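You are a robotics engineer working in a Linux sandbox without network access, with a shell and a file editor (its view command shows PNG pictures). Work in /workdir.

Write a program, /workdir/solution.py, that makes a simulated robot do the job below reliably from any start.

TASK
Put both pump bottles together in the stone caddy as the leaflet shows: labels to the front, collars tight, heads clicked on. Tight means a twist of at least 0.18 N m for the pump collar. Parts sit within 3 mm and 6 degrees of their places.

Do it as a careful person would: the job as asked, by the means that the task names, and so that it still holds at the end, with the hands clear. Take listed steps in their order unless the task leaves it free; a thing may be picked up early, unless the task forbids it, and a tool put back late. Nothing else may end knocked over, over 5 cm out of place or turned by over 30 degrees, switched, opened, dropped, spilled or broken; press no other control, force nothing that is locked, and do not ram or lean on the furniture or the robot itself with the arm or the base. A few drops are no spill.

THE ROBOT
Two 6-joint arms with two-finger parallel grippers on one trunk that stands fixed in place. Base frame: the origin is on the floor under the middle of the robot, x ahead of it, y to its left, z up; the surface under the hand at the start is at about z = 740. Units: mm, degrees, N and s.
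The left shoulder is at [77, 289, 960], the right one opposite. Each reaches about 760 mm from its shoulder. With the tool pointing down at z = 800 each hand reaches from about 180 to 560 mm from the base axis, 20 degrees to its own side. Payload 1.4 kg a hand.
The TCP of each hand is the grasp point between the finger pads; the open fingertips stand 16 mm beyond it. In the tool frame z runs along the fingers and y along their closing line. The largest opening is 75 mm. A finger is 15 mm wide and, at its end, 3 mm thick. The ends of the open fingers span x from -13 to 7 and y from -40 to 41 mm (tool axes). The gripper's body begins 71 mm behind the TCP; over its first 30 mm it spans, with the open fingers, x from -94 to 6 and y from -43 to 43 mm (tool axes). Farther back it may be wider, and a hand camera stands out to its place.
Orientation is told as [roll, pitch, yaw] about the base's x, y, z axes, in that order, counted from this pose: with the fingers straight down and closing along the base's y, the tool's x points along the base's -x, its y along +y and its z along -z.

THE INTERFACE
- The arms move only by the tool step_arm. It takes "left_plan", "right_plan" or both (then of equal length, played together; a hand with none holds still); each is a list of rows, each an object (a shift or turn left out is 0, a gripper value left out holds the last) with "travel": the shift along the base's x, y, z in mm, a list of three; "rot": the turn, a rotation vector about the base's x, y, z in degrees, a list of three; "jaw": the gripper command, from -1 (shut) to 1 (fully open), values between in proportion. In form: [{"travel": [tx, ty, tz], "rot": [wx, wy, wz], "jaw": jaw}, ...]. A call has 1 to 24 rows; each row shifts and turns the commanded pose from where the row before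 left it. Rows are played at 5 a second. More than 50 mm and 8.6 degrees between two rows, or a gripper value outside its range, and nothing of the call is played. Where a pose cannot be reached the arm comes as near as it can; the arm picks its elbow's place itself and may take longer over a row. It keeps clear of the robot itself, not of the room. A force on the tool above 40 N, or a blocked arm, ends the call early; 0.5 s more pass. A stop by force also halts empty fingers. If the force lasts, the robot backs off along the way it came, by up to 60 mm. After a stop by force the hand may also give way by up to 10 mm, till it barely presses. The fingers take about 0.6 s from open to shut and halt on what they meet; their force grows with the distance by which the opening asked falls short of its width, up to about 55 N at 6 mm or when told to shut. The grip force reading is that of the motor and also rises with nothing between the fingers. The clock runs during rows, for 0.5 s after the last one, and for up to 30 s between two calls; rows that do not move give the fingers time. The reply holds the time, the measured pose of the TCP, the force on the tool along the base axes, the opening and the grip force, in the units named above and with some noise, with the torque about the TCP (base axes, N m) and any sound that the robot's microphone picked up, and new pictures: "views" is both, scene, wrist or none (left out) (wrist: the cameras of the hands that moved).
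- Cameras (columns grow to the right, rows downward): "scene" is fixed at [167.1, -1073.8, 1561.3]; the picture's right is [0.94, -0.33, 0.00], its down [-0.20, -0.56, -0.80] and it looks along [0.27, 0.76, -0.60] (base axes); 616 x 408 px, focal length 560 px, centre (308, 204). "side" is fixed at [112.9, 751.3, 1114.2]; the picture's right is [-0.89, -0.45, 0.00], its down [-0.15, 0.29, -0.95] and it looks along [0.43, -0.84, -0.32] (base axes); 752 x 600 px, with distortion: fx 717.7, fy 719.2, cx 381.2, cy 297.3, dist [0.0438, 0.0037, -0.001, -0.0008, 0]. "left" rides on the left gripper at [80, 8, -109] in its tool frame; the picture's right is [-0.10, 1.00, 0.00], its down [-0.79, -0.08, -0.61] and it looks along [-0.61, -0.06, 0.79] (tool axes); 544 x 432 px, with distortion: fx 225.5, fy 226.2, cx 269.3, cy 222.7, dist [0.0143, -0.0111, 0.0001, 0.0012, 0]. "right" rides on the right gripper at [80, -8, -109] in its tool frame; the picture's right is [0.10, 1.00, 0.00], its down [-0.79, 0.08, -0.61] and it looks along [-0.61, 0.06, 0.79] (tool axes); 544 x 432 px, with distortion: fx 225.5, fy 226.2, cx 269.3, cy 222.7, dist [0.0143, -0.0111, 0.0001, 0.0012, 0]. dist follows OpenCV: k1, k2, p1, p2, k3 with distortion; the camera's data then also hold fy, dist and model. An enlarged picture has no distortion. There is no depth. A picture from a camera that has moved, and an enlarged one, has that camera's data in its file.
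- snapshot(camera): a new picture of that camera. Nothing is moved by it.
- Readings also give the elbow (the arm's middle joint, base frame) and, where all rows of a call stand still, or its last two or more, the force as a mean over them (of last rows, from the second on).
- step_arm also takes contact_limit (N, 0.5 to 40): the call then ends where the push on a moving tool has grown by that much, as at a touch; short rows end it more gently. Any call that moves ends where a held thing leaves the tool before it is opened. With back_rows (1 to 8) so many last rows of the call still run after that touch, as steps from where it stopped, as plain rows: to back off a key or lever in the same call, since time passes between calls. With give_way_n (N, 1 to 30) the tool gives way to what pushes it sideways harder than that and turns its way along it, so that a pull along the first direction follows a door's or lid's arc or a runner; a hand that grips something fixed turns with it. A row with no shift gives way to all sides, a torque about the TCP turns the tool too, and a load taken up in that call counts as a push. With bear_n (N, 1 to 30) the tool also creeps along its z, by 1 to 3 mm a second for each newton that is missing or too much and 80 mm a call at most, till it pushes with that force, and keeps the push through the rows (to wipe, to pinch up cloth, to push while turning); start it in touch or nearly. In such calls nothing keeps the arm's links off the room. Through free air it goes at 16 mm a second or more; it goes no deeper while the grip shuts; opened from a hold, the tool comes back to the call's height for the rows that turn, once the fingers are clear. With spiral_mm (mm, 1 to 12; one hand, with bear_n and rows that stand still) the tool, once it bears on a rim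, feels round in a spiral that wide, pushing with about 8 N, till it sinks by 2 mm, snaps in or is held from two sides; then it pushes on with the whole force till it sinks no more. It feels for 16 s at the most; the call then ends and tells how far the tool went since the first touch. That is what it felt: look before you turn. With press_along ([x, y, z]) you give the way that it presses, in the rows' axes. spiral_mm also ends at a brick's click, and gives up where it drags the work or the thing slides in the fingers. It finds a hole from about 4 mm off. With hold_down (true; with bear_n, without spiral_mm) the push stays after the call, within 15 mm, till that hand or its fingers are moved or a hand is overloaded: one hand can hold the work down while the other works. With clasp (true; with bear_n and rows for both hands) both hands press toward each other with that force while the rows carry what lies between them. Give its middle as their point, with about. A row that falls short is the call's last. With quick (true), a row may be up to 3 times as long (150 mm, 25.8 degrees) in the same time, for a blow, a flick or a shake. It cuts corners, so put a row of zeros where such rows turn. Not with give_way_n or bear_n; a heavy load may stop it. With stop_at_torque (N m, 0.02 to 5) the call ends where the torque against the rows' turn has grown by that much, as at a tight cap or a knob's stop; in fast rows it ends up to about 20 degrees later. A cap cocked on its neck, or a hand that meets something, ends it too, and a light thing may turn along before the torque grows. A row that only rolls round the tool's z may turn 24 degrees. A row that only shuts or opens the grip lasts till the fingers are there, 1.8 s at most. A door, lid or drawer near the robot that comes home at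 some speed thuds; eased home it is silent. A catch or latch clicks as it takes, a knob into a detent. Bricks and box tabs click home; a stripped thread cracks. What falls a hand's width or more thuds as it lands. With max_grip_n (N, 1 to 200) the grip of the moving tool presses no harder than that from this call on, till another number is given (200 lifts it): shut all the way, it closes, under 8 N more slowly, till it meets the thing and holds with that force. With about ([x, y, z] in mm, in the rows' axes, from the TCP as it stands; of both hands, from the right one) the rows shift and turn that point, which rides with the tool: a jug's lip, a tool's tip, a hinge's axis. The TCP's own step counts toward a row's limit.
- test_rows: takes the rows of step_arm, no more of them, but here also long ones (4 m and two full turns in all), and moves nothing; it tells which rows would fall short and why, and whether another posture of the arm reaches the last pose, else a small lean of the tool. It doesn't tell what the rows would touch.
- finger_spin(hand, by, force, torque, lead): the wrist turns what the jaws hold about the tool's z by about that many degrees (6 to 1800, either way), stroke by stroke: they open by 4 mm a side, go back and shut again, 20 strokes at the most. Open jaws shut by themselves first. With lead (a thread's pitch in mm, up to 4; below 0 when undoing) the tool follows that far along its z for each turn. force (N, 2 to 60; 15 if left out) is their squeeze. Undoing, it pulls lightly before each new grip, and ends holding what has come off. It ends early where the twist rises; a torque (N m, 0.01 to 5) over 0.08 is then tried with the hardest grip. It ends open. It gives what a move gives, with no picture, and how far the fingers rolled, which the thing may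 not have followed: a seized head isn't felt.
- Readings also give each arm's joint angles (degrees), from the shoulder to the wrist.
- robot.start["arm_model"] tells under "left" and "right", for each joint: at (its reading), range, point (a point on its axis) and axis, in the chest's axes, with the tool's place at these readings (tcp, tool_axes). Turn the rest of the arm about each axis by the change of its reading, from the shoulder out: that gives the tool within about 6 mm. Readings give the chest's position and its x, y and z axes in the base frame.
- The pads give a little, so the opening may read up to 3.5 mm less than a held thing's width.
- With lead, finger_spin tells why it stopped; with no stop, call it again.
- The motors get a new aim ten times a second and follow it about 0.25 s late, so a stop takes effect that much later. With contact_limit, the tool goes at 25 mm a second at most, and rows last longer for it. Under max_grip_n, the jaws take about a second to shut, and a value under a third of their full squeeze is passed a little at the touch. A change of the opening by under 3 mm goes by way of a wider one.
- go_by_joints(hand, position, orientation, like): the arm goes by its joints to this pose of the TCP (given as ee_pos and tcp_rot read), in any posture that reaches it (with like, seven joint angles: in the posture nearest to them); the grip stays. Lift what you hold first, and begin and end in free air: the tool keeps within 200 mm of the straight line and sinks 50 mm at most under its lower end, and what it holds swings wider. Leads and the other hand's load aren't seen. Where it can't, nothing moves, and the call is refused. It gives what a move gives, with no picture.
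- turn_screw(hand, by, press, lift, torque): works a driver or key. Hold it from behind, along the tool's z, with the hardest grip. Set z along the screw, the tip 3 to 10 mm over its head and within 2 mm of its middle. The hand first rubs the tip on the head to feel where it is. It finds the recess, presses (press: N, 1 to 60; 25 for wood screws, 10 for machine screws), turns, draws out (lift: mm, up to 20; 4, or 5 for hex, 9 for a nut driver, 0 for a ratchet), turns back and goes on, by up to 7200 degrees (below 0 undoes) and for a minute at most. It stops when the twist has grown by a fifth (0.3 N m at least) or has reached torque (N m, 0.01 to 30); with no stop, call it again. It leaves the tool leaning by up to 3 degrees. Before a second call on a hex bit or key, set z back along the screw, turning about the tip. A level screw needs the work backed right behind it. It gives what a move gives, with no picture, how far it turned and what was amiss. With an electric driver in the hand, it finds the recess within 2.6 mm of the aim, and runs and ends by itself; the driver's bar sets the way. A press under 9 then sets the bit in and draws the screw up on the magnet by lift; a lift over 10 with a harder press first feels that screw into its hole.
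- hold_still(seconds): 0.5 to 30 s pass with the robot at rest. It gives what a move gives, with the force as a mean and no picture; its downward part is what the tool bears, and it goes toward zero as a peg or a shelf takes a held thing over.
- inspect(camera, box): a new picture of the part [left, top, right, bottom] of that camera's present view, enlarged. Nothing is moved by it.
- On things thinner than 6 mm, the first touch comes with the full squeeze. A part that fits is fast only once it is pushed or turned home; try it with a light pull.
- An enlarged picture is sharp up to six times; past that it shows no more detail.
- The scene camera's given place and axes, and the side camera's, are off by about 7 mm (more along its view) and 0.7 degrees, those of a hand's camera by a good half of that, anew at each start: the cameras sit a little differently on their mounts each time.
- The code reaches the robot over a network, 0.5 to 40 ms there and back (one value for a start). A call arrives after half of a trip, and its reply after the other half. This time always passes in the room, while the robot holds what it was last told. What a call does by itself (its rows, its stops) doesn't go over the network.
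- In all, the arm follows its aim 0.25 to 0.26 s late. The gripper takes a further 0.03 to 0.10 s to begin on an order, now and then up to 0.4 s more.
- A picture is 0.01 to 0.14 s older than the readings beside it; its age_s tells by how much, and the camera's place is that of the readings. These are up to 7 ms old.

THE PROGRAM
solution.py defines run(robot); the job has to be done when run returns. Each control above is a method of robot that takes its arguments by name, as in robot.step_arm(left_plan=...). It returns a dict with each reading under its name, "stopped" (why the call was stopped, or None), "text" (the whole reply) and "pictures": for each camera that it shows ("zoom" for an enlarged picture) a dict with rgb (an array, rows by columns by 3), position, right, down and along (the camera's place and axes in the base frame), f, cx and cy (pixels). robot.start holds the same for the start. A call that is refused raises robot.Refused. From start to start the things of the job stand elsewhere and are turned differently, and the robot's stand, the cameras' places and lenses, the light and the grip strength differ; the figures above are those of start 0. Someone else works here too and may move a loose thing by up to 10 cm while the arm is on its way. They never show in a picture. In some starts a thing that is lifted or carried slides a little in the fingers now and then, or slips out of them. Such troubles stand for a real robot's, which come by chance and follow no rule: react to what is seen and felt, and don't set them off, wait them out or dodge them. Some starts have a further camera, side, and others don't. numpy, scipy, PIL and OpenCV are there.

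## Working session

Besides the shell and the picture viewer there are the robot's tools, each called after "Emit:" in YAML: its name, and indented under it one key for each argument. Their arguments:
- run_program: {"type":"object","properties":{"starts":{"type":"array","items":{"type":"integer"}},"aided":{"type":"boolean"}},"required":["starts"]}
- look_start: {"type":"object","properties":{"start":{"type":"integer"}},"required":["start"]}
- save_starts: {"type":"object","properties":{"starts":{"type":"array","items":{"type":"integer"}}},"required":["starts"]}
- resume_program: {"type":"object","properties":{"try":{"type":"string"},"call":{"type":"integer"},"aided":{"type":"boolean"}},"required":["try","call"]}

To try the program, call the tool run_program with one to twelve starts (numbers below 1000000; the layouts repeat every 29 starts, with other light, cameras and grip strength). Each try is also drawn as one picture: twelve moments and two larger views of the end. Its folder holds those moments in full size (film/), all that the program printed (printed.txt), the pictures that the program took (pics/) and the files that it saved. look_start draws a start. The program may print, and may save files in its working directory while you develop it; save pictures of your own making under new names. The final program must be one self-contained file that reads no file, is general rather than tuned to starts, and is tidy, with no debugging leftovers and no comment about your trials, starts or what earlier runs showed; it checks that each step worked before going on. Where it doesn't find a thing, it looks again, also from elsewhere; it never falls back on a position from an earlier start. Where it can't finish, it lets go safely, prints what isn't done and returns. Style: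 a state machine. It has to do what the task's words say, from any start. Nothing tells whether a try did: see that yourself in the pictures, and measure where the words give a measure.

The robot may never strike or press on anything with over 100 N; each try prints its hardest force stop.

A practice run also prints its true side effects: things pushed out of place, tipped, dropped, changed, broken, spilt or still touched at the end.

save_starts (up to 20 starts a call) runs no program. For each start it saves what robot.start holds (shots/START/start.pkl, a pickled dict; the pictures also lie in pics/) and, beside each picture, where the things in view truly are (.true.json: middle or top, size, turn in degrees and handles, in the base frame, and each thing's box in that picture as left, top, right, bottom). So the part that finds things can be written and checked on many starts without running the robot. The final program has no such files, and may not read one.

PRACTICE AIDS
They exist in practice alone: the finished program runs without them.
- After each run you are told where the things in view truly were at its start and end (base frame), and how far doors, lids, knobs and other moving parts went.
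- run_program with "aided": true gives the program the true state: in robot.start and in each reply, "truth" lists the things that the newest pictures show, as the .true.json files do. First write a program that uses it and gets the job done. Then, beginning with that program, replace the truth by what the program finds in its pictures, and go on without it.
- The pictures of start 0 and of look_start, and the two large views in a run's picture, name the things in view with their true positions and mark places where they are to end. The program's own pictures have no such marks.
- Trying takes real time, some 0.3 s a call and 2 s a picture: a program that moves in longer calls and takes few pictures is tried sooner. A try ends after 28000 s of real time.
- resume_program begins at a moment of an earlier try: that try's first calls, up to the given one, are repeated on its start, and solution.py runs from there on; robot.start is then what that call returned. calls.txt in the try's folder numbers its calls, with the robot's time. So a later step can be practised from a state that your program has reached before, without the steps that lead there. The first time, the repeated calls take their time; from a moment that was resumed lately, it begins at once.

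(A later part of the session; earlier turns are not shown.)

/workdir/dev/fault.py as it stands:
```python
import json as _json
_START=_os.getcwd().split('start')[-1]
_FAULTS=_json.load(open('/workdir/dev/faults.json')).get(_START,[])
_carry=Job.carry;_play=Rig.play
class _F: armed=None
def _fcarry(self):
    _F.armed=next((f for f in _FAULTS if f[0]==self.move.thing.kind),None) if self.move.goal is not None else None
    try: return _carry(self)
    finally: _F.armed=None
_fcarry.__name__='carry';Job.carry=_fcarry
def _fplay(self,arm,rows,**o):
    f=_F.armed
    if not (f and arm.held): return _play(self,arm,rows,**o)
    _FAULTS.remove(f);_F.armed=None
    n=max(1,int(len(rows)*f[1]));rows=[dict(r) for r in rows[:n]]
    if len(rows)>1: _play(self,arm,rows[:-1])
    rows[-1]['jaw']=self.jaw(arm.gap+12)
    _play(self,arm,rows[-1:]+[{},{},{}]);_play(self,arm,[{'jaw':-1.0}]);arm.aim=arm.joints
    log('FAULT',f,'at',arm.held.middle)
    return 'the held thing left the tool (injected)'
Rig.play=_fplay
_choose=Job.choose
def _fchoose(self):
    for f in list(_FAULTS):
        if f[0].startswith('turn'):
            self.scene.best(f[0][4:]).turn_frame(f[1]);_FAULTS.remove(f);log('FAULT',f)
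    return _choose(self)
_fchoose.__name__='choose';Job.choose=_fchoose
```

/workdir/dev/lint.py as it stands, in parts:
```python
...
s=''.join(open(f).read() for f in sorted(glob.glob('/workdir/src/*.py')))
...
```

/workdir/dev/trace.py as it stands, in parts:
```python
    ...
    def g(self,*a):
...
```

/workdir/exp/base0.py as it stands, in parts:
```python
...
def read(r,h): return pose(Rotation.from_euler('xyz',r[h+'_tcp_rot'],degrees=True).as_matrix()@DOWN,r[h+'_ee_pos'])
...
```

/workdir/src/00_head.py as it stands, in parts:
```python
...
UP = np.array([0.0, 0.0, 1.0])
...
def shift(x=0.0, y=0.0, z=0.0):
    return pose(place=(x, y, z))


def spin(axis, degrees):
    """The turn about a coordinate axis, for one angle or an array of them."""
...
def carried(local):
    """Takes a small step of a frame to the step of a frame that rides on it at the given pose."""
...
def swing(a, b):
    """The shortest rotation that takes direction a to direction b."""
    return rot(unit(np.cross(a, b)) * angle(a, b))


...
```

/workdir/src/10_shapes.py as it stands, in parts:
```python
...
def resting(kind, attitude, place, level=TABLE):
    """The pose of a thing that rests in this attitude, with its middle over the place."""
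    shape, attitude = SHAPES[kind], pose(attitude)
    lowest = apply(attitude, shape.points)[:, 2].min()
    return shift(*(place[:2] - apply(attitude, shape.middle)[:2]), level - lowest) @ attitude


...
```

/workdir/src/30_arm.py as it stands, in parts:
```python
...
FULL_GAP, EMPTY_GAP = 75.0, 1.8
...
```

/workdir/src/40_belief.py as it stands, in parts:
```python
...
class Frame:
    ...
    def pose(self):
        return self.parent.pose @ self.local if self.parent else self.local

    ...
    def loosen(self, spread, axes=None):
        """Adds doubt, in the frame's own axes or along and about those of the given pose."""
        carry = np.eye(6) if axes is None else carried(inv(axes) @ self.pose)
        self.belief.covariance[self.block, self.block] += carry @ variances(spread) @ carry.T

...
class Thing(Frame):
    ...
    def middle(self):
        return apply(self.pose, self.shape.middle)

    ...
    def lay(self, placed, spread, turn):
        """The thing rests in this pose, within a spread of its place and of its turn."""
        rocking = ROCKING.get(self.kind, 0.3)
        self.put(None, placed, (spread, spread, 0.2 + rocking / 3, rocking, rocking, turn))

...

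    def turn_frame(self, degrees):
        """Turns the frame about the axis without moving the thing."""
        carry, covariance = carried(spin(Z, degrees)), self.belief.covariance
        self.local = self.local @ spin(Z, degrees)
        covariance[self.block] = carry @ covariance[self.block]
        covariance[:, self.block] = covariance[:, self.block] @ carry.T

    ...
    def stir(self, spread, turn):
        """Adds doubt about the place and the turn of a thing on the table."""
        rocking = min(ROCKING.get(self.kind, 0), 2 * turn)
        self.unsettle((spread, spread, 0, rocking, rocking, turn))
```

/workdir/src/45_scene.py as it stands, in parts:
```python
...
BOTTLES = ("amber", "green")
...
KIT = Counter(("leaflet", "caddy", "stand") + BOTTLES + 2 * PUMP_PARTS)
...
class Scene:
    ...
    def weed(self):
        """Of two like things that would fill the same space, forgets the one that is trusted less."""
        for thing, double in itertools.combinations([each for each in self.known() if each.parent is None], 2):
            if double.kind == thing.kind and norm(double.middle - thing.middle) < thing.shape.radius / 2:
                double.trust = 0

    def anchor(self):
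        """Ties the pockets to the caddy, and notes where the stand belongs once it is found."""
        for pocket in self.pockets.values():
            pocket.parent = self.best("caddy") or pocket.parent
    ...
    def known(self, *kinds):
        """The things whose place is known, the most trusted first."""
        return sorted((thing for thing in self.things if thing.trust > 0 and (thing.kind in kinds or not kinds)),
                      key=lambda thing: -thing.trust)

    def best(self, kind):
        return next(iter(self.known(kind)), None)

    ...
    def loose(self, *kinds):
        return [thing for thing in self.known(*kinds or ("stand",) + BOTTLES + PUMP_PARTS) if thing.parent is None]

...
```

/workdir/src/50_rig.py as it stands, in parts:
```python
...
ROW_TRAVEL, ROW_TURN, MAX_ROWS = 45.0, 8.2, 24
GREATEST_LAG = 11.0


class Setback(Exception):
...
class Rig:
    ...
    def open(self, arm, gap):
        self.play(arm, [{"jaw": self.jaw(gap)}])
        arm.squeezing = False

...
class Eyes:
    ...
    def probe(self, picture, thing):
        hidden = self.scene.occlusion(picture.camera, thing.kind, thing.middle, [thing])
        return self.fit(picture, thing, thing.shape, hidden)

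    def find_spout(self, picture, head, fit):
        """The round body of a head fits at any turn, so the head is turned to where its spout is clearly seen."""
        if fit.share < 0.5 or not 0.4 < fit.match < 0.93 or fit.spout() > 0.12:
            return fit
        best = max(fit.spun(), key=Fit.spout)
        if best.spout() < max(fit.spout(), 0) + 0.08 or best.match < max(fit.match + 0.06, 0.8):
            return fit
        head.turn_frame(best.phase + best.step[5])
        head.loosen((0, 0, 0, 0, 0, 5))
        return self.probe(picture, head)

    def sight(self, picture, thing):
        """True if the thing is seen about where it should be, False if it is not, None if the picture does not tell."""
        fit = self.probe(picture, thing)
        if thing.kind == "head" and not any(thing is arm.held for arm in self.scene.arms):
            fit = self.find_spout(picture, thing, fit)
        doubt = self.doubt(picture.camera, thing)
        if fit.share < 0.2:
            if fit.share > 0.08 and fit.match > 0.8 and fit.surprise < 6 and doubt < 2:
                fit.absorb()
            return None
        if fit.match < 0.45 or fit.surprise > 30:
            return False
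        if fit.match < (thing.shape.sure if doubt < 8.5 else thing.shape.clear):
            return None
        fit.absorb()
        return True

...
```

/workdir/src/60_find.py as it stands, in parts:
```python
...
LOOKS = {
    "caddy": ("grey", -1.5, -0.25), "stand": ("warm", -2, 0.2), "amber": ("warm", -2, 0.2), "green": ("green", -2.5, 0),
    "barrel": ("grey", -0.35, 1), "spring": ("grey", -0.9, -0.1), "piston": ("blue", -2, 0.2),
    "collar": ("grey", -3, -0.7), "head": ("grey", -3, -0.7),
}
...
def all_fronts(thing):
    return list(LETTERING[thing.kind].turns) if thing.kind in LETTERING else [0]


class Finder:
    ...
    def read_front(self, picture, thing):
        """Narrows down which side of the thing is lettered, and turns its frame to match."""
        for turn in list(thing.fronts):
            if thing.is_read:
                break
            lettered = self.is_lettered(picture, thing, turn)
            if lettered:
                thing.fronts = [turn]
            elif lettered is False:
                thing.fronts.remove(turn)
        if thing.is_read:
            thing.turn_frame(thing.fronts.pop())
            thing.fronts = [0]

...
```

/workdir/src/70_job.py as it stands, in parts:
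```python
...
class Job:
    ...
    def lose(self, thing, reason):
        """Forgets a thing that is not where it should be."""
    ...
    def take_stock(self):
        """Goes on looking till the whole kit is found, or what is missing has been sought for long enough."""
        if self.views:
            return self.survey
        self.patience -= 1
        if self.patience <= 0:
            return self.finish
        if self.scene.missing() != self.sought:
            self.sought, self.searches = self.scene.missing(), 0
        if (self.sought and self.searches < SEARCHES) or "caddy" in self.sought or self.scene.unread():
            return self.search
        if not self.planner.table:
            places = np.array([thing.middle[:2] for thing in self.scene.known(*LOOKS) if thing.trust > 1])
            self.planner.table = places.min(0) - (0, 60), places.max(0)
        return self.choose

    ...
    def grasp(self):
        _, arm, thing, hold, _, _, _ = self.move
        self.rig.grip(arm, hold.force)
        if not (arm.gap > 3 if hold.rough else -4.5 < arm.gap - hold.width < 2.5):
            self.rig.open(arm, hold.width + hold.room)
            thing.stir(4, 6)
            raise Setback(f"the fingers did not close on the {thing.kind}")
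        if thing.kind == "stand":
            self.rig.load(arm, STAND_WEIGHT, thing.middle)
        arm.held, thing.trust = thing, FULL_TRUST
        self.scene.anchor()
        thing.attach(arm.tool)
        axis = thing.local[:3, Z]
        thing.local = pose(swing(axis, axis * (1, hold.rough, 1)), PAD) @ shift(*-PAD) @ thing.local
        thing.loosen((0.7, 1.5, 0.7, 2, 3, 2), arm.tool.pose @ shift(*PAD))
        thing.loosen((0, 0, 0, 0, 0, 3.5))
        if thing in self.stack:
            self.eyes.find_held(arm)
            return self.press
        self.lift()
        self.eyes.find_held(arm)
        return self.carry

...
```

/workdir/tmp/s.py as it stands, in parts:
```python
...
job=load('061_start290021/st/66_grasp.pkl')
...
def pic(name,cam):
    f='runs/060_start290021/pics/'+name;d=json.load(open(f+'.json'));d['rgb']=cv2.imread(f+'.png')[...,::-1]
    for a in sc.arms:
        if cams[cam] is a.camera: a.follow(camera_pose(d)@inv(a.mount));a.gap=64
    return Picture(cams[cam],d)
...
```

View /workdir/tmp/a.png

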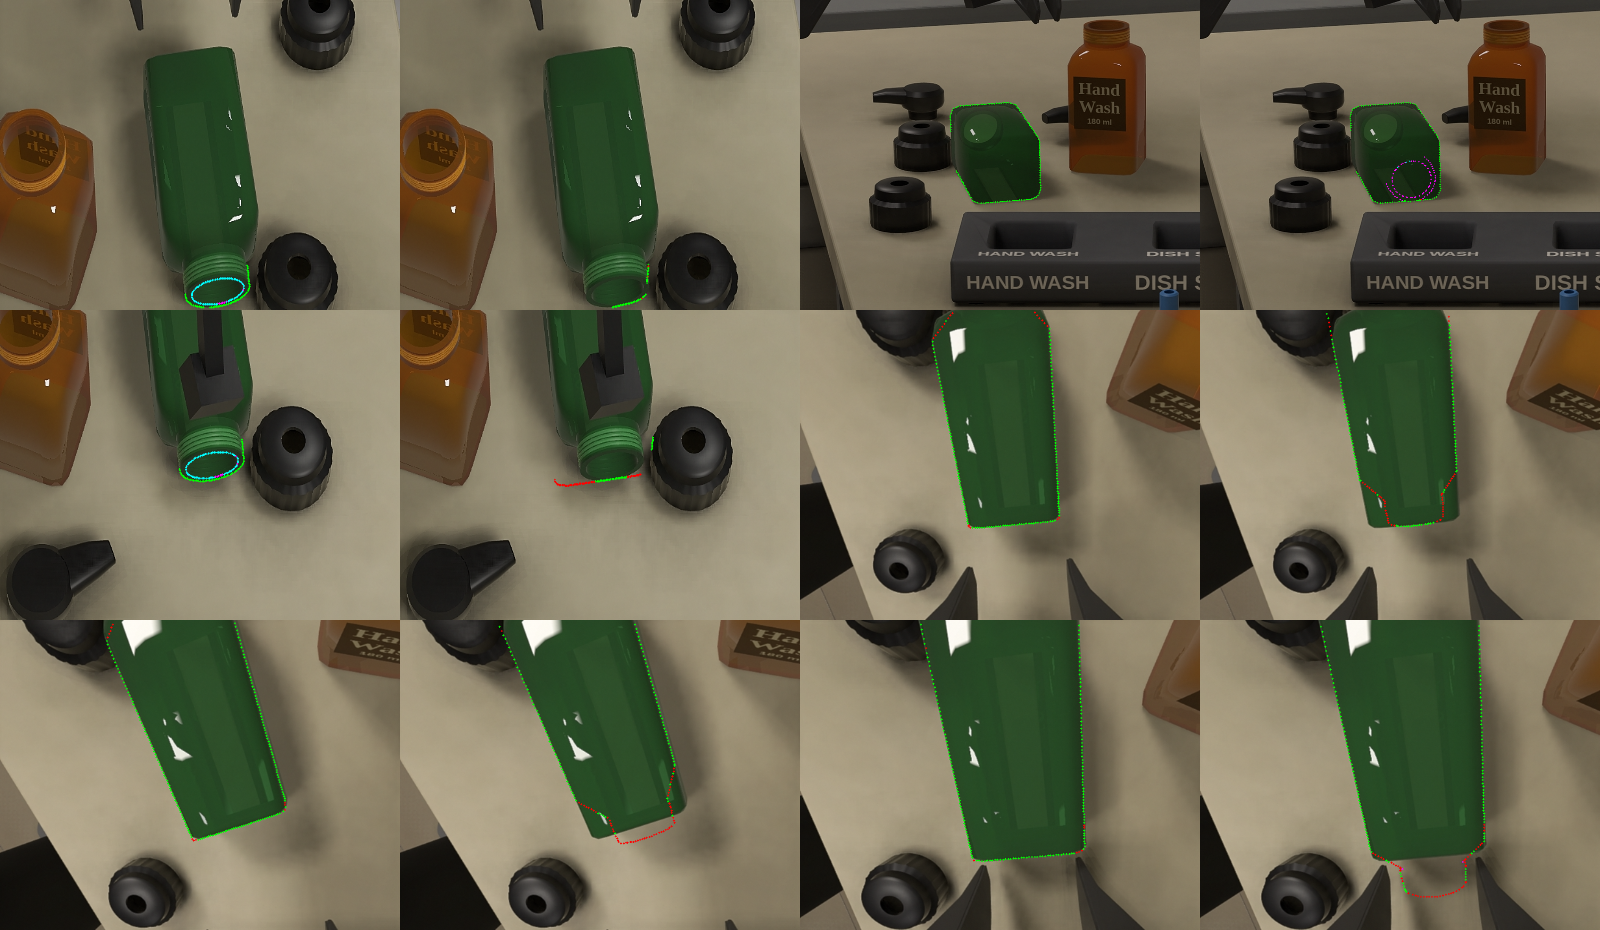

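```bash
cd /workdir; export OMP_NUM_THREADS=1; grep -n "turn_frame" src/*.py dev/*.py; cat > tmp/e.py <<'E'
from dev.sub import *
sub('src/40_belief.py','''    def turn_frame(self, degrees):
        """Turns the frame about the axis without moving the thing."""
        carry, covariance = carried(spin(Z, degrees)), self.belief.covariance
        self.local = self.local @ spin(Z, degrees)
''','''    def reframe(self, turn):
        """Turns the frame to another pose in which the thing has much the same outline; the doubt stays as it lies."""
        carry, covariance = carried(turn), self.belief.covariance
        self.local = self.local @ turn
''')
sub('src/50_rig.py','head.turn_frame(best.phase + best.step[5])','head.reframe(spin(Z, best.phase + best.step[5]))',
'''GREATEST_LAG = 11.0
''','''GREATEST_LAG = 11.0
END_FOR_END = shift(z=88) @ spin(Y, 180)
''',
'''    def sight(self, picture, thing):
''','''    def find_neck(self, picture, bottle, fit):
        """The body of a bottle on its side fits either way round, so it is turned end for end if that fits better."""
        if fit.share < 0.4 or not 0.4 < fit.match < 0.87:
            return fit
        bottle.reframe(END_FOR_END)
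        bottle.loosen((1, 1, 8, 0, 0, 0))
        other = self.probe(picture, bottle)
        if other.share > 0.4 and other.match > max(fit.match + 0.1, 0.8):
            bottle.fronts = all_fronts(bottle)
            return other
        bottle.reframe(END_FOR_END)
        return fit

    def sight(self, picture, thing):
''',
'''            fit = self.find_spout(picture, thing, fit)
''','''            fit = self.find_spout(picture, thing, fit)
        if thing in self.scene.loose(*BOTTLES) and thing.pose[Z, Z] < 0.5:
            fit = self.find_neck(picture, thing, fit)
''')
sub('src/60_find.py','thing.turn_frame(thing.fronts.pop())','thing.reframe(spin(Z, thing.fronts.pop()))')
sub('dev/fault.py','.turn_frame(f[1])','.reframe(spin(Z,f[1]))')
sub('src/45_scene.py','''        """Of two like things that would fill the same space, forgets the one that is trusted less."""
''','''        """Of two like things that would fill the same space, forgets the one that is trusted less.

        Once the lettering of the caddy has been read, any other dark slab that was taken for it is forgotten too.
        """
        if any(caddy.is_read for caddy in self.known("caddy")):
            for caddy in self.known("caddy"):
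                caddy.trust *= caddy.is_read
''')
sub('src/70_job.py','''            places = np.array([thing.middle[:2] for thing in self.scene.known(*LOOKS) if thing.trust > 1])
''','''            kit = [thing for kind in LOOKS for thing in self.scene.known(kind)[:KIT[kind]] if thing.trust > 1]
            places = np.array([thing.middle[:2] for thing in kit + [self.scene.best("caddy")]])
''',
'''        if not (arm.gap > 3 if hold.rough else -4.5 < arm.gap - hold.width < 2.5):
            self.rig.open(arm, hold.width + hold.room)
            thing.stir(4, 6)
''','''        gap = arm.gap
        if not (gap > 3 if hold.rough else -4.5 < gap - hold.width < 2.5):
            self.rig.open(arm, hold.width + hold.room)
            if gap < EMPTY_GAP and self.planner.unrest:
                raise self.lose(thing, "is not between the fingers")
            thing.stir(4, 6)
''')
E
python -m tmp.e; grep -n "EMPTY_GAP" src/*.py | head; dev/B; python dev/lint.py; cat > tmp/s2.py <<'E'
exec(open('tmp/s.py').read().split('ims=[]')[0])
wrong=resting('green',spin(Z,95)@pose(swing((1,0,0),-UP)),np.array([396,128.]))@shift(z=81)@spin(X,180)
g.lay(wrong,8,6)
for name,cam in [('089_zoom','side'),('096_zoom','left'),('098_zoom','left'),('102_zoom','left'),('115_zoom','side'),('117_zoom','scene'),('119_zoom','scene'),('121_zoom','left')]:
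    p=pic(name,cam);g.stir(1.5,1.5)
    print(name,job.eyes.sight(p,g),g.pose[:3,2],g.middle,job.eyes.probe(p,g).match)
E
python -m tmp.s2
```

```text
src/40_belief.py:252:    def turn_frame(self, degrees):
src/50_rig.py:216:        head.turn_frame(best.phase + best.step[5])
src/60_find.py:282:            thing.turn_frame(thing.fronts.pop())
dev/fault.py:26:            self.scene.best(f[0][4:]).turn_frame(f[1]);_FAULTS.remove(f);log('FAULT',f)
src/30_arm.py:66:FULL_GAP, EMPTY_GAP = 75.0, 1.8
src/50_rig.py:79:        if arm.held and arm.gap < EMPTY_GAP:
src/70_job.py:267:            if gap < EMPTY_GAP and self.planner.unrest:
src/70_job.py:513:        if arm.held and arm.gap < EMPTY_GAP:
2911 lines
unused local hides eye
unused local hides points
unused local hides grow
unused local finger_pieces side
unused local finger_pieces gap
unused local starts off
unused local hand_balls gap
unused local hand_balls x
unused local __init__ along
unused local __init__ belief
unused local lost kinds
unused local occlusion ignore
unused local obstacles ignore
unused local steps at
unused local close_up least
unused local rocking placed
unused local skim start
unused local skim end
unused local detour all_picks
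unused local detour keep_off
unused local detour present
unused local place_leaflet steps
unused local place_leaflet attitude
unused local place_leaflet votes
unused local genexpr step
unused local line_up others
unused local review bottle
unused globals {'run'}
attrs never stored ['as_rotvec', 'equations', 'as_matrix', '_replace', 'from_matrix', 'neighbors', 'Refused', 'simplices', 'from_euler', 'step_arm', 'go_by_joints', 'nsimplex', 'snapshot', 'inspect', 'as_euler']
attrs never loaded []
lines 2796 >120: 0 >130: 0 max 120
089_zoom True [ 0.02 -1.    0.  ] [395.04 104.83 765.01] 1.0
096_zoom True [-0.02  1.   -0.  ] [393.41 131.37 764.83] 0.888268156424581
098_zoom True [-0.02  1.   -0.  ] [392.76 128.81 764.77] 0.9444444444444444
102_zoom True [-0.02  1.   -0.  ] [393.84 129.76 765.  ] 0.9666666666666667
115_zoom True [-0.03  1.   -0.  ] [393.77 131.16 765.34] 1.0
117_zoom True [-0.03  1.   -0.  ] [394.15 131.51 765.25] 0.8913043478260869
119_zoom True [-0.03  1.   -0.  ] [394.19 131.49 765.24] 0.8818897637795275
121_zoom True [-0.02  1.   -0.  ] [393.48 130.77 765.17] 0.8777777777777778
```

```bash
cd /workdir; cat > dev/faults.json <<'E'
{"290021":[["green",1.0],["amber",0.5]],
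"290030":[["amber",0.45],["green",0.55]],
"290031":[["green",0.4],["piston",0.5]],
"290032":[["amber",0.6],["collar",0.6]],
"290034":[["green",0.65],["head",0.6]],
"290037":[["amber",0.35],["spring",0.6]],
"290038":[["green",0.5],["barrel",0.6]],
"290040":[["amber",0.55],["green",0.35]],
"290041":[["green",0.6],["piston",0.9]],
"290052":[["amber",0.5],["head",0.9]],
"290053":[["green",0.45],["collar",0.9]]}
E
dev/B dev/fault.py
```

```text
2942 lines
```

Emit:
run_program:
  starts: [290004,290021,290030,290031,290032,290034,290037,290038,290040,290041,290052,290053]
  aided: true

```text
start 290004: the program ran to its end; ended at 892 s after 736 calls; force stops 0; side effects: none; picture: runs/062_start290004/film.png
truly, at the start (base frame, mm): stone caddy middle [581.0, 34.0, 756.0], turned 9.0 degrees; hand wash bottle middle [604.0, 161.0, 794.0], turned -51.0 degrees; pump barrel middle [346.0, -279.0, 753.0], turned -69.0 degrees; pump spring middle [446.0, -7.0, 753.0], turned 123.0 degrees; pump piston middle [569.0, -388.0, 764.0], turned -22.0 degrees; dish soap bottle middle [664.0, 295.0, 794.0], turned -113.0 degrees; pump barrel middle [574.0, -148.0, 752.0], turned -34.0 degrees; pump spring middle [398.0, 11.0, 753.0], turned 81.0 degrees; pump piston middle [414.0, -152.0, 764.0], turned -177.0 degrees; pump collar middle [488.0, 213.0, 755.0], turned 12.0 degrees; pump head middle [546.0, 296.0, 752.0], turned -126.0 degrees; pump collar middle [407.0, 152.0, 755.0], turned -14.0 degrees; pump head middle [425.0, 356.0, 752.0], turned -111.0 degrees; pump stand middle [622.0, -215.0, 778.0], turned -90.0 degrees
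truly, at the end (base frame, mm): stone caddy middle [581.0, 34.0, 756.0], turned 9.0 degrees; hand wash bottle middle [530.0, 26.0, 802.0], turned 8.0 degrees; pump barrel middle [530.0, 26.0, 815.0], turned 1.0 degrees; pump spring middle [530.0, 25.0, 843.0], turned 161.0 degrees; pump piston middle [530.0, 26.0, 880.0], turned 25.0 degrees; dish soap bottle middle [632.0, 42.0, 802.0], turned 9.0 degrees; pump barrel middle [632.0, 43.0, 815.0], turned 119.0 degrees; pump piston middle [633.0, 43.0, 880.0], turned -159.0 degrees; pump collar middle [530.0, 26.0, 858.0], turned -71.0 degrees; pump head middle [634.0, 33.0, 906.0], turned 8.0 degrees; pump collar middle [632.0, 42.0, 858.0], turned -67.0 degrees; pump head middle [531.0, 16.0, 906.0], turned 10.0 degrees
Setback in approach: the spring is not where it was.
Both pump bottles are put together.

start 290021: the program ran to its end; ended at 859 s after 699 calls; force stops 0; side effects: none; picture: runs/062_start290021/film.png
truly, at the start (base frame, mm): stone caddy middle [440.0, -98.0, 756.0], turned -13.0 degrees; hand wash bottle middle [483.0, 143.0, 794.0], turned -23.0 degrees; pump barrel middle [667.0, -86.0, 752.0], turned -140.0 degrees; pump spring middle [384.0, -246.0, 753.0], turned -135.0 degrees; pump piston middle [443.0, -248.0, 764.0], turned -131.0 degrees; dish soap bottle middle [589.0, 122.0, 794.0], turned -133.0 degrees; pump barrel middle [408.0, -379.0, 752.0], turned -167.0 degrees; pump spring middle [338.0, -256.0, 753.0], turned -129.0 degrees; pump piston middle [686.0, -215.0, 764.0], turned -64.0 degrees; pump collar middle [321.0, 45.0, 755.0], turned -75.0 degrees; pump head middle [475.0, 220.0, 752.0], turned -73.0 degrees; pump collar middle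 [360.0, 167.0, 755.0], turned -92.0 degrees; pump head middle [357.0, 297.0, 752.0], turned -94.0 degrees; pump stand middle [572.0, -315.0, 778.0], turned -90.0 degrees
truly, at the end (base frame, mm): stone caddy middle [440.0, -98.0, 756.0], turned -13.0 degrees; hand wash bottle middle [390.0, -86.0, 802.0], turned -14.0 degrees; pump barrel middle [389.0, -86.0, 815.0], turned 111.0 degrees; pump spring middle [489.0, -109.0, 843.0], turned 148.0 degrees; pump piston middle [491.0, -110.0, 880.0], turned 158.0 degrees; dish soap bottle middle [491.0, -110.0, 802.0], turned -15.0 degrees; pump barrel middle [491.0, -110.0, 815.0], turned 59.0 degrees; pump spring middle [388.0, -87.0, 843.0], turned -90.0 degrees; pump piston middle [389.0, -86.0, 880.0], turned 46.0 degrees; pump collar middle [491.0, -110.0, 858.0], turned -59.0 degrees; pump head middle [387.0, -96.0, 906.0], turned -13.0 degrees; pump collar middle [390.0, -86.0, 858.0], turned -156.0 degrees; pump head middle [488.0, -120.0, 906.0], turned -13.0 degrees; pump stand middle [572.0, -315.0, 778.0], turned -90.0 degrees
Setback in carry: the left arm was stopped: the held thing left the tool (injected).
Setback in carry: the left arm was stopped: the held thing left the tool (injected).
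Setback in carry: the right arm was stopped: stopped in row 8 (right hand): the held thing left the tool; the commanded pose is now the measured one.
Both pump bottles are put together.

start 290030: the program ran to its end; ended at 906 s after 763 calls; force stops 0; side effects: none; picture: runs/062_start290030/film.png
truly, at the start (base frame, mm): stone caddy middle [570.0, -203.0, 756.0], turned -25.0 degrees; hand wash bottle middle [532.0, 21.0, 794.0], turned -113.0 degrees; pump barrel middle [714.0, -546.0, 752.0], turned 27.0 degrees; pump spring middle [499.0, -538.0, 753.0], turned 172.0 degrees; pump piston middle [401.0, -444.0, 764.0], turned -16.0 degrees; dish soap bottle middle [558.0, 150.0, 794.0], turned -90.0 degrees; pump barrel middle [394.0, -223.0, 752.0], turned -24.0 degrees; pump spring middle [397.0, -572.0, 753.0], turned -63.0 degrees; pump piston middle [567.0, -642.0, 764.0], turned 4.0 degrees; pump collar middle [416.0, -25.0, 755.0], turned -73.0 degrees; pump head middle [453.0, 141.0, 752.0], turned -102.0 degrees; pump collar middle [454.0, 72.0, 755.0], turned -74.0 degrees; pump head middle [562.0, 219.0, 752.0], turned -74.0 degrees; pump stand middle [622.0, -415.0, 778.0], turned -90.0 degrees
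truly, at the end (base frame, mm): stone caddy middle [570.0, -203.0, 756.0], turned -25.0 degrees; hand wash bottle middle [523.0, -181.0, 802.0], turned -26.0 degrees; pump barrel middle [522.0, -181.0, 815.0], turned 41.0 degrees; pump spring middle [617.0, -223.0, 843.0], turned 140.0 degrees; pump piston middle [617.0, -224.0, 880.0], turned -35.0 degrees; dish soap bottle middle [617.0, -224.0, 802.0], turned -25.0 degrees; pump barrel middle [617.0, -224.0, 815.0], turned 75.0 degrees; pump spring middle [522.0, -179.0, 843.0], turned 47.0 degrees; pump piston middle [523.0, -180.0, 880.0], turned -13.0 degrees; pump collar middle [617.0, -224.0, 858.0], turned -164.0 degrees; pump head middle [518.0, -190.0, 906.0], turned -26.0 degrees; pump collar middle [523.0, -181.0, 858.0], turned 169.0 degrees; pump head middle [613.0, -233.0, 906.0], turned -25.0 degrees
Setback in carry: the right arm was stopped: the held thing left the tool (injected).
Setback in carry: the right arm was stopped: the held thing left the tool (injected).
Both pump bottles are put together.

start 290031: the program ran to its end; ended at 804 s after 674 calls; force stops 0; side effects: none; picture: runs/062_start290031/film.png
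truly, at the start (base frame, mm): stone caddy middle [521.0, -40.0, 756.0], turned -95.0 degrees; hand wash bottle middle [498.0, 114.0, 794.0], turned -58.0 degrees; pump barrel middle [509.0, -424.0, 752.0], turned 115.0 degrees; pump spring middle [317.0, -153.0, 753.0], turned -68.0 degrees; pump piston middle [499.0, -198.0, 764.0], turned -121.0 degrees; dish soap bottle middle [645.0, 193.0, 794.0], turned -63.0 degrees; pump barrel middle [394.0, -159.0, 751.0], turned -14.0 degrees; pump spring middle [617.0, 3.0, 753.0], turned 69.0 degrees; pump piston middle [671.0, -201.0, 764.0], turned -8.0 degrees; pump collar middle [321.0, 49.0, 755.0], turned -84.0 degrees; pump head middle [410.0, 271.0, 752.0], turned 163.0 degrees; pump collar middle [349.0, 183.0, 755.0], turned -100.0 degrees; pump head middle [537.0, 350.0, 752.0], turned -55.0 degrees; pump stand middle [572.0, -265.0, 778.0], turned -90.0 degrees
truly, at the end (base frame, mm): stone caddy middle [521.0, -40.0, 756.0], turned -95.0 degrees; hand wash bottle middle [525.0, 11.0, 802.0], turned -95.0 degrees; pump piston middle [517.0, -92.0, 880.0], turned -126.0 degrees; dish soap bottle middle [516.0, -92.0, 802.0], turned -96.0 degrees; pump piston middle [526.0, 11.0, 880.0], turned 10.0 degrees; pump collar middle [516.0, -92.0, 858.0], turned -80.0 degrees; pump head middle [506.0, -91.0, 906.0], turned -96.0 degrees; pump collar middle [525.0, 11.0, 858.0], turned -108.0 degrees; pump head middle [515.0, 12.0, 906.0], turned -96.0 degrees; pump stand middle [572.0, -265.0, 778.0], turned -90.0 degrees
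Setback in carry: the left arm was stopped: the held thing left the tool (injected).
Setback in carry: the right arm was stopped: the held thing left the tool (injected).
Setback in carry: the right arm was stopped: stopped in row 16 (right hand): the held thing left the tool; the commanded pose is now the measured one.
Both pump bottles are put together.

start 290032: the program ran to its end; ended at 1185 s after 1142 calls; force stops 0; side effects: none; picture: runs/062_start290032/film.png
truly, at the start (base frame, mm): stone caddy middle [436.0, -164.0, 756.0], turned -100.0 degrees; hand wash bottle middle [540.0, 73.0, 794.0], turned -48.0 degrees; pump barrel middle [704.0, -369.0, 752.0], turned 164.0 degrees; pump spring middle [398.0, -343.0, 753.0], turned 76.0 degrees; pump piston middle [556.0, -578.0, 764.0], turned 12.0 degrees; dish soap bottle middle [583.0, 197.0, 794.0], turned -106.0 degrees; pump barrel middle [353.0, -462.0, 751.0], turned 18.0 degrees; pump spring middle [291.0, -450.0, 753.0], turned -45.0 degrees; pump piston middle [347.0, -345.0, 764.0], turned -124.0 degrees; pump collar middle [398.0, -10.0, 755.0], turned -117.0 degrees; pump head middle [327.0, 97.0, 752.0], turned -51.0 degrees; pump collar middle [422.0, 69.0, 755.0], turned -59.0 degrees; pump head middle [350.0, 211.0, 752.0], turned -81.0 degrees; pump stand middle [572.0, -365.0, 778.0], turned -90.0 degrees
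truly, at the end (base frame, mm): stone caddy middle [436.0, -164.0, 756.0], turned -101.0 degrees; hand wash bottle middle [445.0, -113.0, 802.0], turned -103.0 degrees; pump barrel middle [425.0, -216.0, 815.0], turned 88.0 degrees; pump piston middle [427.0, -202.0, 877.0], turned -14.0 degrees; dish soap bottle middle [425.0, -216.0, 802.0], turned -101.0 degrees; pump piston middle [446.0, -113.0, 880.0], turned -140.0 degrees; pump collar middle [467.0, 206.0, 761.0], turned -86.0 degrees; pump head middle [327.0, 97.0, 752.0], turned -51.0 degrees; pump collar middle [445.0, -113.0, 858.0], turned -32.0 degrees; pump head middle [350.0, 211.0, 752.0], turned -81.0 degrees; pump stand middle [572.0, -365.0, 778.0], turned -90.0 degrees
Setback in carry: the left arm was stopped: the held thing left the tool (injected).
Setback in carry: the right arm was stopped: the held thing left the tool (injected).
Setback in insert: the right hand was held back.
Setback in insert: the right hand was held back.
Setback in insert: the collar does not go in.
Setback in approach: the collar is not where it was.
Setback in approach: the collar is not where it was.
Setback in insert: the piston is not seen where it should be.
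Setback in set_down: the collar did not stay where it was put.
Setback in insert: the piston is not seen where it should be.
Setback in set_down: the collar did not stay where it was put.
Setback in approach: the collar is not where it was.
Setback in insert: the piston is not seen where it should be.
Setback in set_down: the collar did not stay where it was put.
Setback in insert: the piston is not seen where it should be.
Setback in set_down: the collar did not stay where it was put.
Setback in set_down: the collar did not stay where it was put.
Setback in set_down: the collar did not stay where it was put.
Not done: the head is not in place on the amber side; the collar is not in place on the green side; the head is not in place on the green side.

start 290034: the program ran to its end; ended at 662 s after 525 calls; force stops 0; side effects: fp piston on the floor; picture: runs/062_start290034/film.png
truly, at the start (base frame, mm): stone caddy middle [550.0, -92.0, 756.0], turned -70.0 degrees; hand wash bottle middle [492.0, 79.0, 794.0], turned 7.0 degrees; pump barrel middle [608.0, -444.0, 752.0], turned 49.0 degrees; pump spring middle [481.0, -345.0, 753.0], turned 129.0 degrees; pump piston middle [408.0, -219.0, 764.0], turned -96.0 degrees; dish soap bottle middle [668.0, 198.0, 794.0], turned 111.0 degrees; pump barrel middle [407.0, -159.0, 752.0], turned 117.0 degrees; pump spring middle [662.0, -137.0, 753.0], turned 104.0 degrees; pump piston middle [365.0, -402.0, 764.0], turned 44.0 degrees; pump collar middle [381.0, -43.0, 755.0], turned 155.0 degrees; pump head middle [494.0, 185.0, 752.0], turned -60.0 degrees; pump collar middle [412.0, 124.0, 755.0], turned 112.0 degrees; pump head middle [447.0, 315.0, 752.0], turned -112.0 degrees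; pump stand middle [622.0, -315.0, 778.0], turned -90.0 degrees
truly, at the end (base frame, mm): stone caddy middle [550.0, -92.0, 756.0], turned -70.0 degrees; hand wash bottle middle [531.0, -43.0, 802.0], turned -70.0 degrees; pump barrel middle [531.0, -43.0, 815.0], turned 61.0 degrees; pump spring middle [570.0, -140.0, 843.0], turned 113.0 degrees; pump piston middle [346.0, -92.0, 8.0], turned -23.0 degrees; dish soap bottle middle [569.0, -140.0, 802.0], turned -70.0 degrees; pump barrel middle [569.0, -140.0, 815.0], turned -159.0 degrees; pump spring middle [531.0, -42.0, 843.0], turned -167.0 degrees; pump piston middle [569.0, -140.0, 880.0], turned 31.0 degrees; pump collar middle [381.0, -43.0, 755.0], turned 155.0 degrees; pump head middle [494.0, 185.0, 752.0], turned -60.0 degrees; pump collar middle [412.0, 124.0, 755.0], turned 112.0 degrees; pump head middle [447.0, 315.0, 752.0], turned -112.0 degrees; pump stand middle [622.0, -315.0, 778.0], turned -90.0 degrees
Setback in carry: the left arm was stopped: the held thing left the tool (injected).
Not done: the piston is not in place on the amber side; the collar is not in place on the amber side; the head is not in place on the amber side; the collar is not in place on the green side; the head is not in place on the green side.

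start 290037: the program ran to its end; ended at 864 s after 715 calls; force stops 0; side effects: none; picture: runs/062_start290037/film.png
truly, at the start (base frame, mm): stone caddy middle [466.0, -25.0, 756.0], turned 172.0 degrees; hand wash bottle middle [521.0, 123.0, 794.0], turned -59.0 degrees; pump barrel middle [443.0, -374.0, 751.0], turned 57.0 degrees; pump spring middle [451.0, -182.0, 753.0], turned 83.0 degrees; pump piston middle [575.0, -158.0, 764.0], turned 86.0 degrees; dish soap bottle middle [572.0, 242.0, 794.0], turned -110.0 degrees; pump barrel middle [335.0, -335.0, 751.0], turned 152.0 degrees; pump spring middle [507.0, -165.0, 753.0], turned -143.0 degrees; pump piston middle [317.0, -227.0, 764.0], turned -19.0 degrees; pump collar middle [333.0, 92.0, 755.0], turned -64.0 degrees; pump head middle [430.0, 216.0, 752.0], turned 120.0 degrees; pump collar middle [343.0, 170.0, 755.0], turned -59.0 degrees; pump head middle [344.0, 331.0, 752.0], turned -123.0 degrees; pump stand middle [572.0, -265.0, 778.0], turned -90.0 degrees
truly, at the end (base frame, mm): stone caddy middle [466.0, -25.0, 756.0], turned 172.0 degrees; hand wash bottle middle [518.0, -32.0, 802.0], turned 171.0 degrees; pump barrel middle [415.0, -18.0, 815.0], turned -180.0 degrees; pump spring middle [416.0, -17.0, 843.0], turned 42.0 degrees; pump piston middle [415.0, -18.0, 880.0], turned 77.0 degrees; dish soap bottle middle [415.0, -18.0, 802.0], turned 171.0 degrees; pump barrel middle [518.0, -32.0, 815.0], turned 179.0 degrees; pump spring middle [518.0, -33.0, 843.0], turned -127.0 degrees; pump piston middle [518.0, -33.0, 880.0], turned -16.0 degrees; pump collar middle [415.0, -18.0, 858.0], turned -48.0 degrees; pump head middle [519.0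, -22.0, 906.0], turned 172.0 degrees; pump collar middle [518.0, -32.0, 858.0], turned -100.0 degrees; pump head middle [416.0, -7.0, 906.0], turned 171.0 degrees; pump stand middle [572.0, -265.0, 778.0], turned -90.0 degrees
Setback in carry: the left arm was stopped: the held thing left the tool (injected).
Setback in carry: the right arm was stopped: the held thing left the tool (injected).
Both pump bottles are put together.

start 290038: the program ran to its end; ended at 346 s after 274 calls; force stops 0; side effects: none; picture: runs/062_start290038/film.png
truly, at the start (base frame, mm): stone caddy middle [514.0, -137.0, 756.0], turned -94.0 degrees; hand wash bottle middle [650.0, 68.0, 794.0], turned -49.0 degrees; pump barrel middle [505.0, -426.0, 752.0], turned -121.0 degrees; pump spring middle [363.0, -125.0, 753.0], turned 5.0 degrees; pump piston middle [628.0, -188.0, 764.0], turned -141.0 degrees; dish soap bottle middle [555.0, 156.0, 794.0], turned -70.0 degrees; pump barrel middle [369.0, -391.0, 751.0], turned 18.0 degrees; pump spring middle [599.0, -109.0, 753.0], turned -177.0 degrees; pump piston middle [412.0, -158.0, 764.0], turned -42.0 degrees; pump collar middle [401.0, 7.0, 755.0], turned -54.0 degrees; pump head middle [474.0, 189.0, 752.0], turned -157.0 degrees; pump collar middle [440.0, 105.0, 755.0], turned -50.0 degrees; pump head middle [579.0, 287.0, 752.0], turned -84.0 degrees; pump stand middle [622.0, -365.0, 778.0], turned -90.0 degrees
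truly, at the end (base frame, mm): stone caddy middle [514.0, -137.0, 756.0], turned -94.0 degrees; hand wash bottle middle [517.0, -85.0, 802.0], turned -93.0 degrees; pump barrel middle [505.0, -426.0, 752.0], turned -121.0 degrees; pump spring middle [363.0, -125.0, 753.0], turned 5.0 degrees; pump piston middle [407.0, -68.0, 764.0], turned -140.0 degrees; dish soap bottle middle [651.0, -104.0, 772.0], turned 51.0 degrees; pump barrel middle [369.0, -391.0, 751.0], turned 18.0 degrees; pump spring middle [597.0, -110.0, 753.0], turned -176.0 degrees; pump piston middle [412.0, -158.0, 764.0], turned -42.0 degrees; pump collar middle [401.0, 7.0, 755.0], turned -54.0 degrees; pump head middle [474.0, 189.0, 752.0], turned -157.0 degrees; pump collar middle [440.0, 105.0, 755.0], turned -50.0 degrees; pump head middle [579.0, 287.0, 752.0], turned -84.0 degrees; pump stand middle [622.0, -365.0, 778.0], turned -90.0 degrees
Setback in carry: the left arm was stopped: the held thing left the tool (injected).
Not done: the barrel is not in place on the amber side; the spring is not in place on the amber side; the piston is not in place on the amber side; the collar is not in place on the amber side; the head is not in place on the amber side; the bottle is not in place on the green side; the barrel is not in place on the green side; the spring is not in place on the green side; the piston is not in place on the green side; the collar is not in place on the green side; the head is not in place on the green side.

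start 290040: the program ran to its end; ended at 849 s after 679 calls; force stops 0; side effects: none; picture: runs/062_start290040/film.png
truly, at the start (base frame, mm): stone caddy middle [435.0, -167.0, 756.0], turned -74.0 degrees; hand wash bottle middle [414.0, 52.0, 794.0], turned -88.0 degrees; pump barrel middle [447.0, -15.0, 752.0], turned -76.0 degrees; pump spring middle [274.0, -335.0, 753.0], turned -95.0 degrees; pump piston middle [283.0, -285.0, 764.0], turned 162.0 degrees; dish soap bottle middle [472.0, 161.0, 794.0], turned -94.0 degrees; pump barrel middle [361.0, -411.0, 752.0], turned 124.0 degrees; pump spring middle [338.0, -482.0, 753.0], turned 106.0 degrees; pump piston middle [287.0, -444.0, 764.0], turned -166.0 degrees; pump collar middle [283.0, -95.0, 755.0], turned -77.0 degrees; pump head middle [459.0, 222.0, 752.0], turned -96.0 degrees; pump collar middle [339.0, 30.0, 755.0], turned 93.0 degrees; pump head middle [328.0, 150.0, 752.0], turned 172.0 degrees; pump stand middle [522.0, -365.0, 778.0], turned -90.0 degrees
truly, at the end (base frame, mm): stone caddy middle [435.0, -166.0, 756.0], turned -74.0 degrees; hand wash bottle middle [421.0, -117.0, 802.0], turned -75.0 degrees; pump barrel middle [449.0, -217.0, 815.0], turned -11.0 degrees; pump spring middle [420.0, -118.0, 843.0], turned -177.0 degrees; pump piston middle [421.0, -117.0, 880.0], turned 105.0 degrees; dish soap bottle middle [449.0, -216.0, 802.0], turned -75.0 degrees; pump barrel middle [421.0, -117.0, 815.0], turned 165.0 degrees; pump spring middle [449.0, -216.0, 843.0], turned -134.0 degrees; pump piston middle [449.0, -217.0, 880.0], turned 159.0 degrees; pump collar middle [449.0, -216.0, 858.0], turned -71.0 degrees; pump head middle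 [439.0, -219.0, 906.0], turned -74.0 degrees; pump collar middle [421.0, -117.0, 858.0], turned 69.0 degrees; pump head middle [411.0, -120.0, 905.0], turned -74.0 degrees; pump stand middle [522.0, -365.0, 778.0], turned -90.0 degrees
Setback in carry: the right arm was stopped: the held thing left the tool (injected).
Setback in carry: the right arm was stopped: the held thing left the tool (injected).
Both pump bottles are put together.

start 290041: the program ran to its end; ended at 748 s after 594 calls; force stops 0; side effects: none; picture: runs/062_start290041/film.png
truly, at the start (base frame, mm): stone caddy middle [488.0, -163.0, 756.0], turned -89.0 degrees; hand wash bottle middle [627.0, -37.0, 794.0], turned -96.0 degrees; pump barrel middle [377.0, -396.0, 752.0], turned -176.0 degrees; pump spring middle [325.0, -591.0, 753.0], turned 92.0 degrees; pump piston middle [363.0, -237.0, 764.0], turned -159.0 degrees; dish soap bottle middle [649.0, 114.0, 794.0], turned -93.0 degrees; pump barrel middle [643.0, -251.0, 752.0], turned -85.0 degrees; pump spring middle [483.0, -303.0, 753.0], turned 56.0 degrees; pump piston middle [649.0, -308.0, 764.0], turned 20.0 degrees; pump collar middle [336.0, -65.0, 755.0], turned 40.0 degrees; pump head middle [451.0, 28.0, 752.0], turned -124.0 degrees; pump collar middle [336.0, 46.0, 755.0], turned -55.0 degrees; pump head middle [427.0, 198.0, 752.0], turned -117.0 degrees; pump stand middle [572.0, -415.0, 778.0], turned -90.0 degrees
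truly, at the end (base frame, mm): stone caddy middle [488.0, -163.0, 756.0], turned -89.0 degrees; hand wash bottle middle [487.0, -111.0, 802.0], turned -89.0 degrees; pump barrel middle [491.0, -215.0, 815.0], turned 34.0 degrees; pump piston middle [455.0, -219.0, 796.0], turned -157.0 degrees; dish soap bottle middle [490.0, -215.0, 802.0], turned -89.0 degrees; pump barrel middle [488.0, -111.0, 815.0], turned 57.0 degrees; pump piston middle [491.0, -216.0, 880.0], turned -51.0 degrees; pump collar middle [336.0, -65.0, 755.0], turned 40.0 degrees; pump head middle [451.0, 28.0, 752.0], turned -124.0 degrees; pump collar middle [336.0, 46.0, 755.0], turned -55.0 degrees; pump head middle [427.0, 198.0, 752.0], turned -117.0 degrees; pump stand middle [572.0, -415.0, 778.0], turned -90.0 degrees
Setback in carry: the left arm was stopped: the held thing left the tool (injected).
Setback in carry: the right arm was stopped: the held thing left the tool (injected).
Setback in insert: the piston does not go in.
Setback in approach: the piston is not where it was.
Not done: the piston is not in place on the amber side; the collar is not in place on the amber side; the head is not in place on the amber side; the collar is not in place on the green side; the head is not in place on the green side.

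start 290052: the program ran to its end; ended at 1077 s after 856 calls; force stops 0; side effects: none; picture: runs/062_start290052/film.png
truly, at the start (base frame, mm): stone caddy middle [542.0, 5.0, 756.0], turned -81.0 degrees; hand wash bottle middle [631.0, 173.0, 794.0], turned -62.0 degrees; pump barrel middle [355.0, -136.0, 753.0], turned -99.0 degrees; pump spring middle [405.0, 119.0, 753.0], turned -109.0 degrees; pump piston middle [474.0, -417.0, 764.0], turned -36.0 degrees; dish soap bottle middle [734.0, 226.0, 794.0], turned -65.0 degrees; pump barrel middle [409.0, -24.0, 752.0], turned -60.0 degrees; pump spring middle [436.0, 73.0, 753.0], turned -49.0 degrees; pump piston middle [476.0, -238.0, 764.0], turned -27.0 degrees; pump collar middle [516.0, 199.0, 755.0], turned -47.0 degrees; pump head middle [585.0, 305.0, 752.0], turned -70.0 degrees; pump collar middle [412.0, 216.0, 755.0], turned -72.0 degrees; pump head middle [451.0, 395.0, 752.0], turned 89.0 degrees; pump stand middle [622.0, -215.0, 778.0], turned -90.0 degrees
truly, at the end (base frame, mm): stone caddy middle [542.0, 5.0, 756.0], turned -81.0 degrees; hand wash bottle middle [534.0, 56.0, 802.0], turned -83.0 degrees; pump piston middle [535.0, 56.0, 880.0], turned -73.0 degrees; dish soap bottle middle [550.0, -47.0, 802.0], turned -82.0 degrees; pump piston middle [550.0, -47.0, 880.0], turned -43.0 degrees; pump collar middle [534.0, 56.0, 858.0], turned -152.0 degrees; pump head middle [565.0, 17.0, 784.0], turned -72.0 degrees; pump collar middle [550.0, -47.0, 858.0], turned -137.0 degrees; pump head middle [540.0, -49.0, 906.0], turned -82.0 degrees
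Setback in carry: the left arm was stopped: the held thing left the tool (injected).
Setback in insert: the barrel is not seen where it should be.
Setback in carry: the left arm was stopped: the held thing left the tool (injected).
Not done: the head is not in place on the amber side.

start 290053: the program ran to its end; ended at 902 s after 760 calls; force stops 0; side effects: none; picture: runs/062_start290053/film.png
truly, at the start (base frame, mm): stone caddy middle [532.0, -30.0, 756.0], turned -56.0 degrees; hand wash bottle middle [514.0, 158.0, 794.0], turned -58.0 degrees; pump barrel middle [598.0, -528.0, 752.0], turned 97.0 degrees; pump spring middle [366.0, -384.0, 753.0], turned 71.0 degrees; pump piston middle [386.0, -87.0, 764.0], turned 9.0 degrees; dish soap bottle middle [692.0, 248.0, 794.0], turned -93.0 degrees; pump barrel middle [695.0, -82.0, 752.0], turned -157.0 degrees; pump spring middle [486.0, -364.0, 753.0], turned 96.0 degrees; pump piston middle [540.0, -425.0, 764.0], turned -172.0 degrees; pump collar middle [365.0, 23.0, 755.0], turned -93.0 degrees; pump head middle [462.0, 280.0, 752.0], turned -134.0 degrees; pump collar middle [372.0, 87.0, 755.0], turned -23.0 degrees; pump head middle [379.0, 304.0, 752.0], turned -57.0 degrees; pump stand middle [622.0, -265.0, 778.0], turned -90.0 degrees
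truly, at the end (base frame, mm): stone caddy middle [532.0, -30.0, 756.0], turned -56.0 degrees; hand wash bottle middle [503.0, 12.0, 802.0], turned -56.0 degrees; pump barrel middle [503.0, 12.0, 815.0], turned 58.0 degrees; pump piston middle [503.0, 13.0, 880.0], turned -6.0 degrees; dish soap bottle middle [562.0, -74.0, 802.0], turned -56.0 degrees; pump barrel middle [561.0, -74.0, 815.0], turned 56.0 degrees; pump piston middle [562.0, -74.0, 880.0], turned 151.0 degrees; pump collar middle [503.0, 12.0, 858.0], turned 11.0 degrees; pump head middle [494.0, 7.0, 906.0], turned -56.0 degrees; pump collar middle [562.0, -74.0, 858.0], turned -49.0 degrees; pump head middle [553.0, -80.0, 905.0], turned -54.0 degrees
Setback in carry: the left arm was stopped: the held thing left the tool (injected).
Setback in carry: the right arm was stopped: the held thing left the tool (injected).
Both pump bottles are put together.
```

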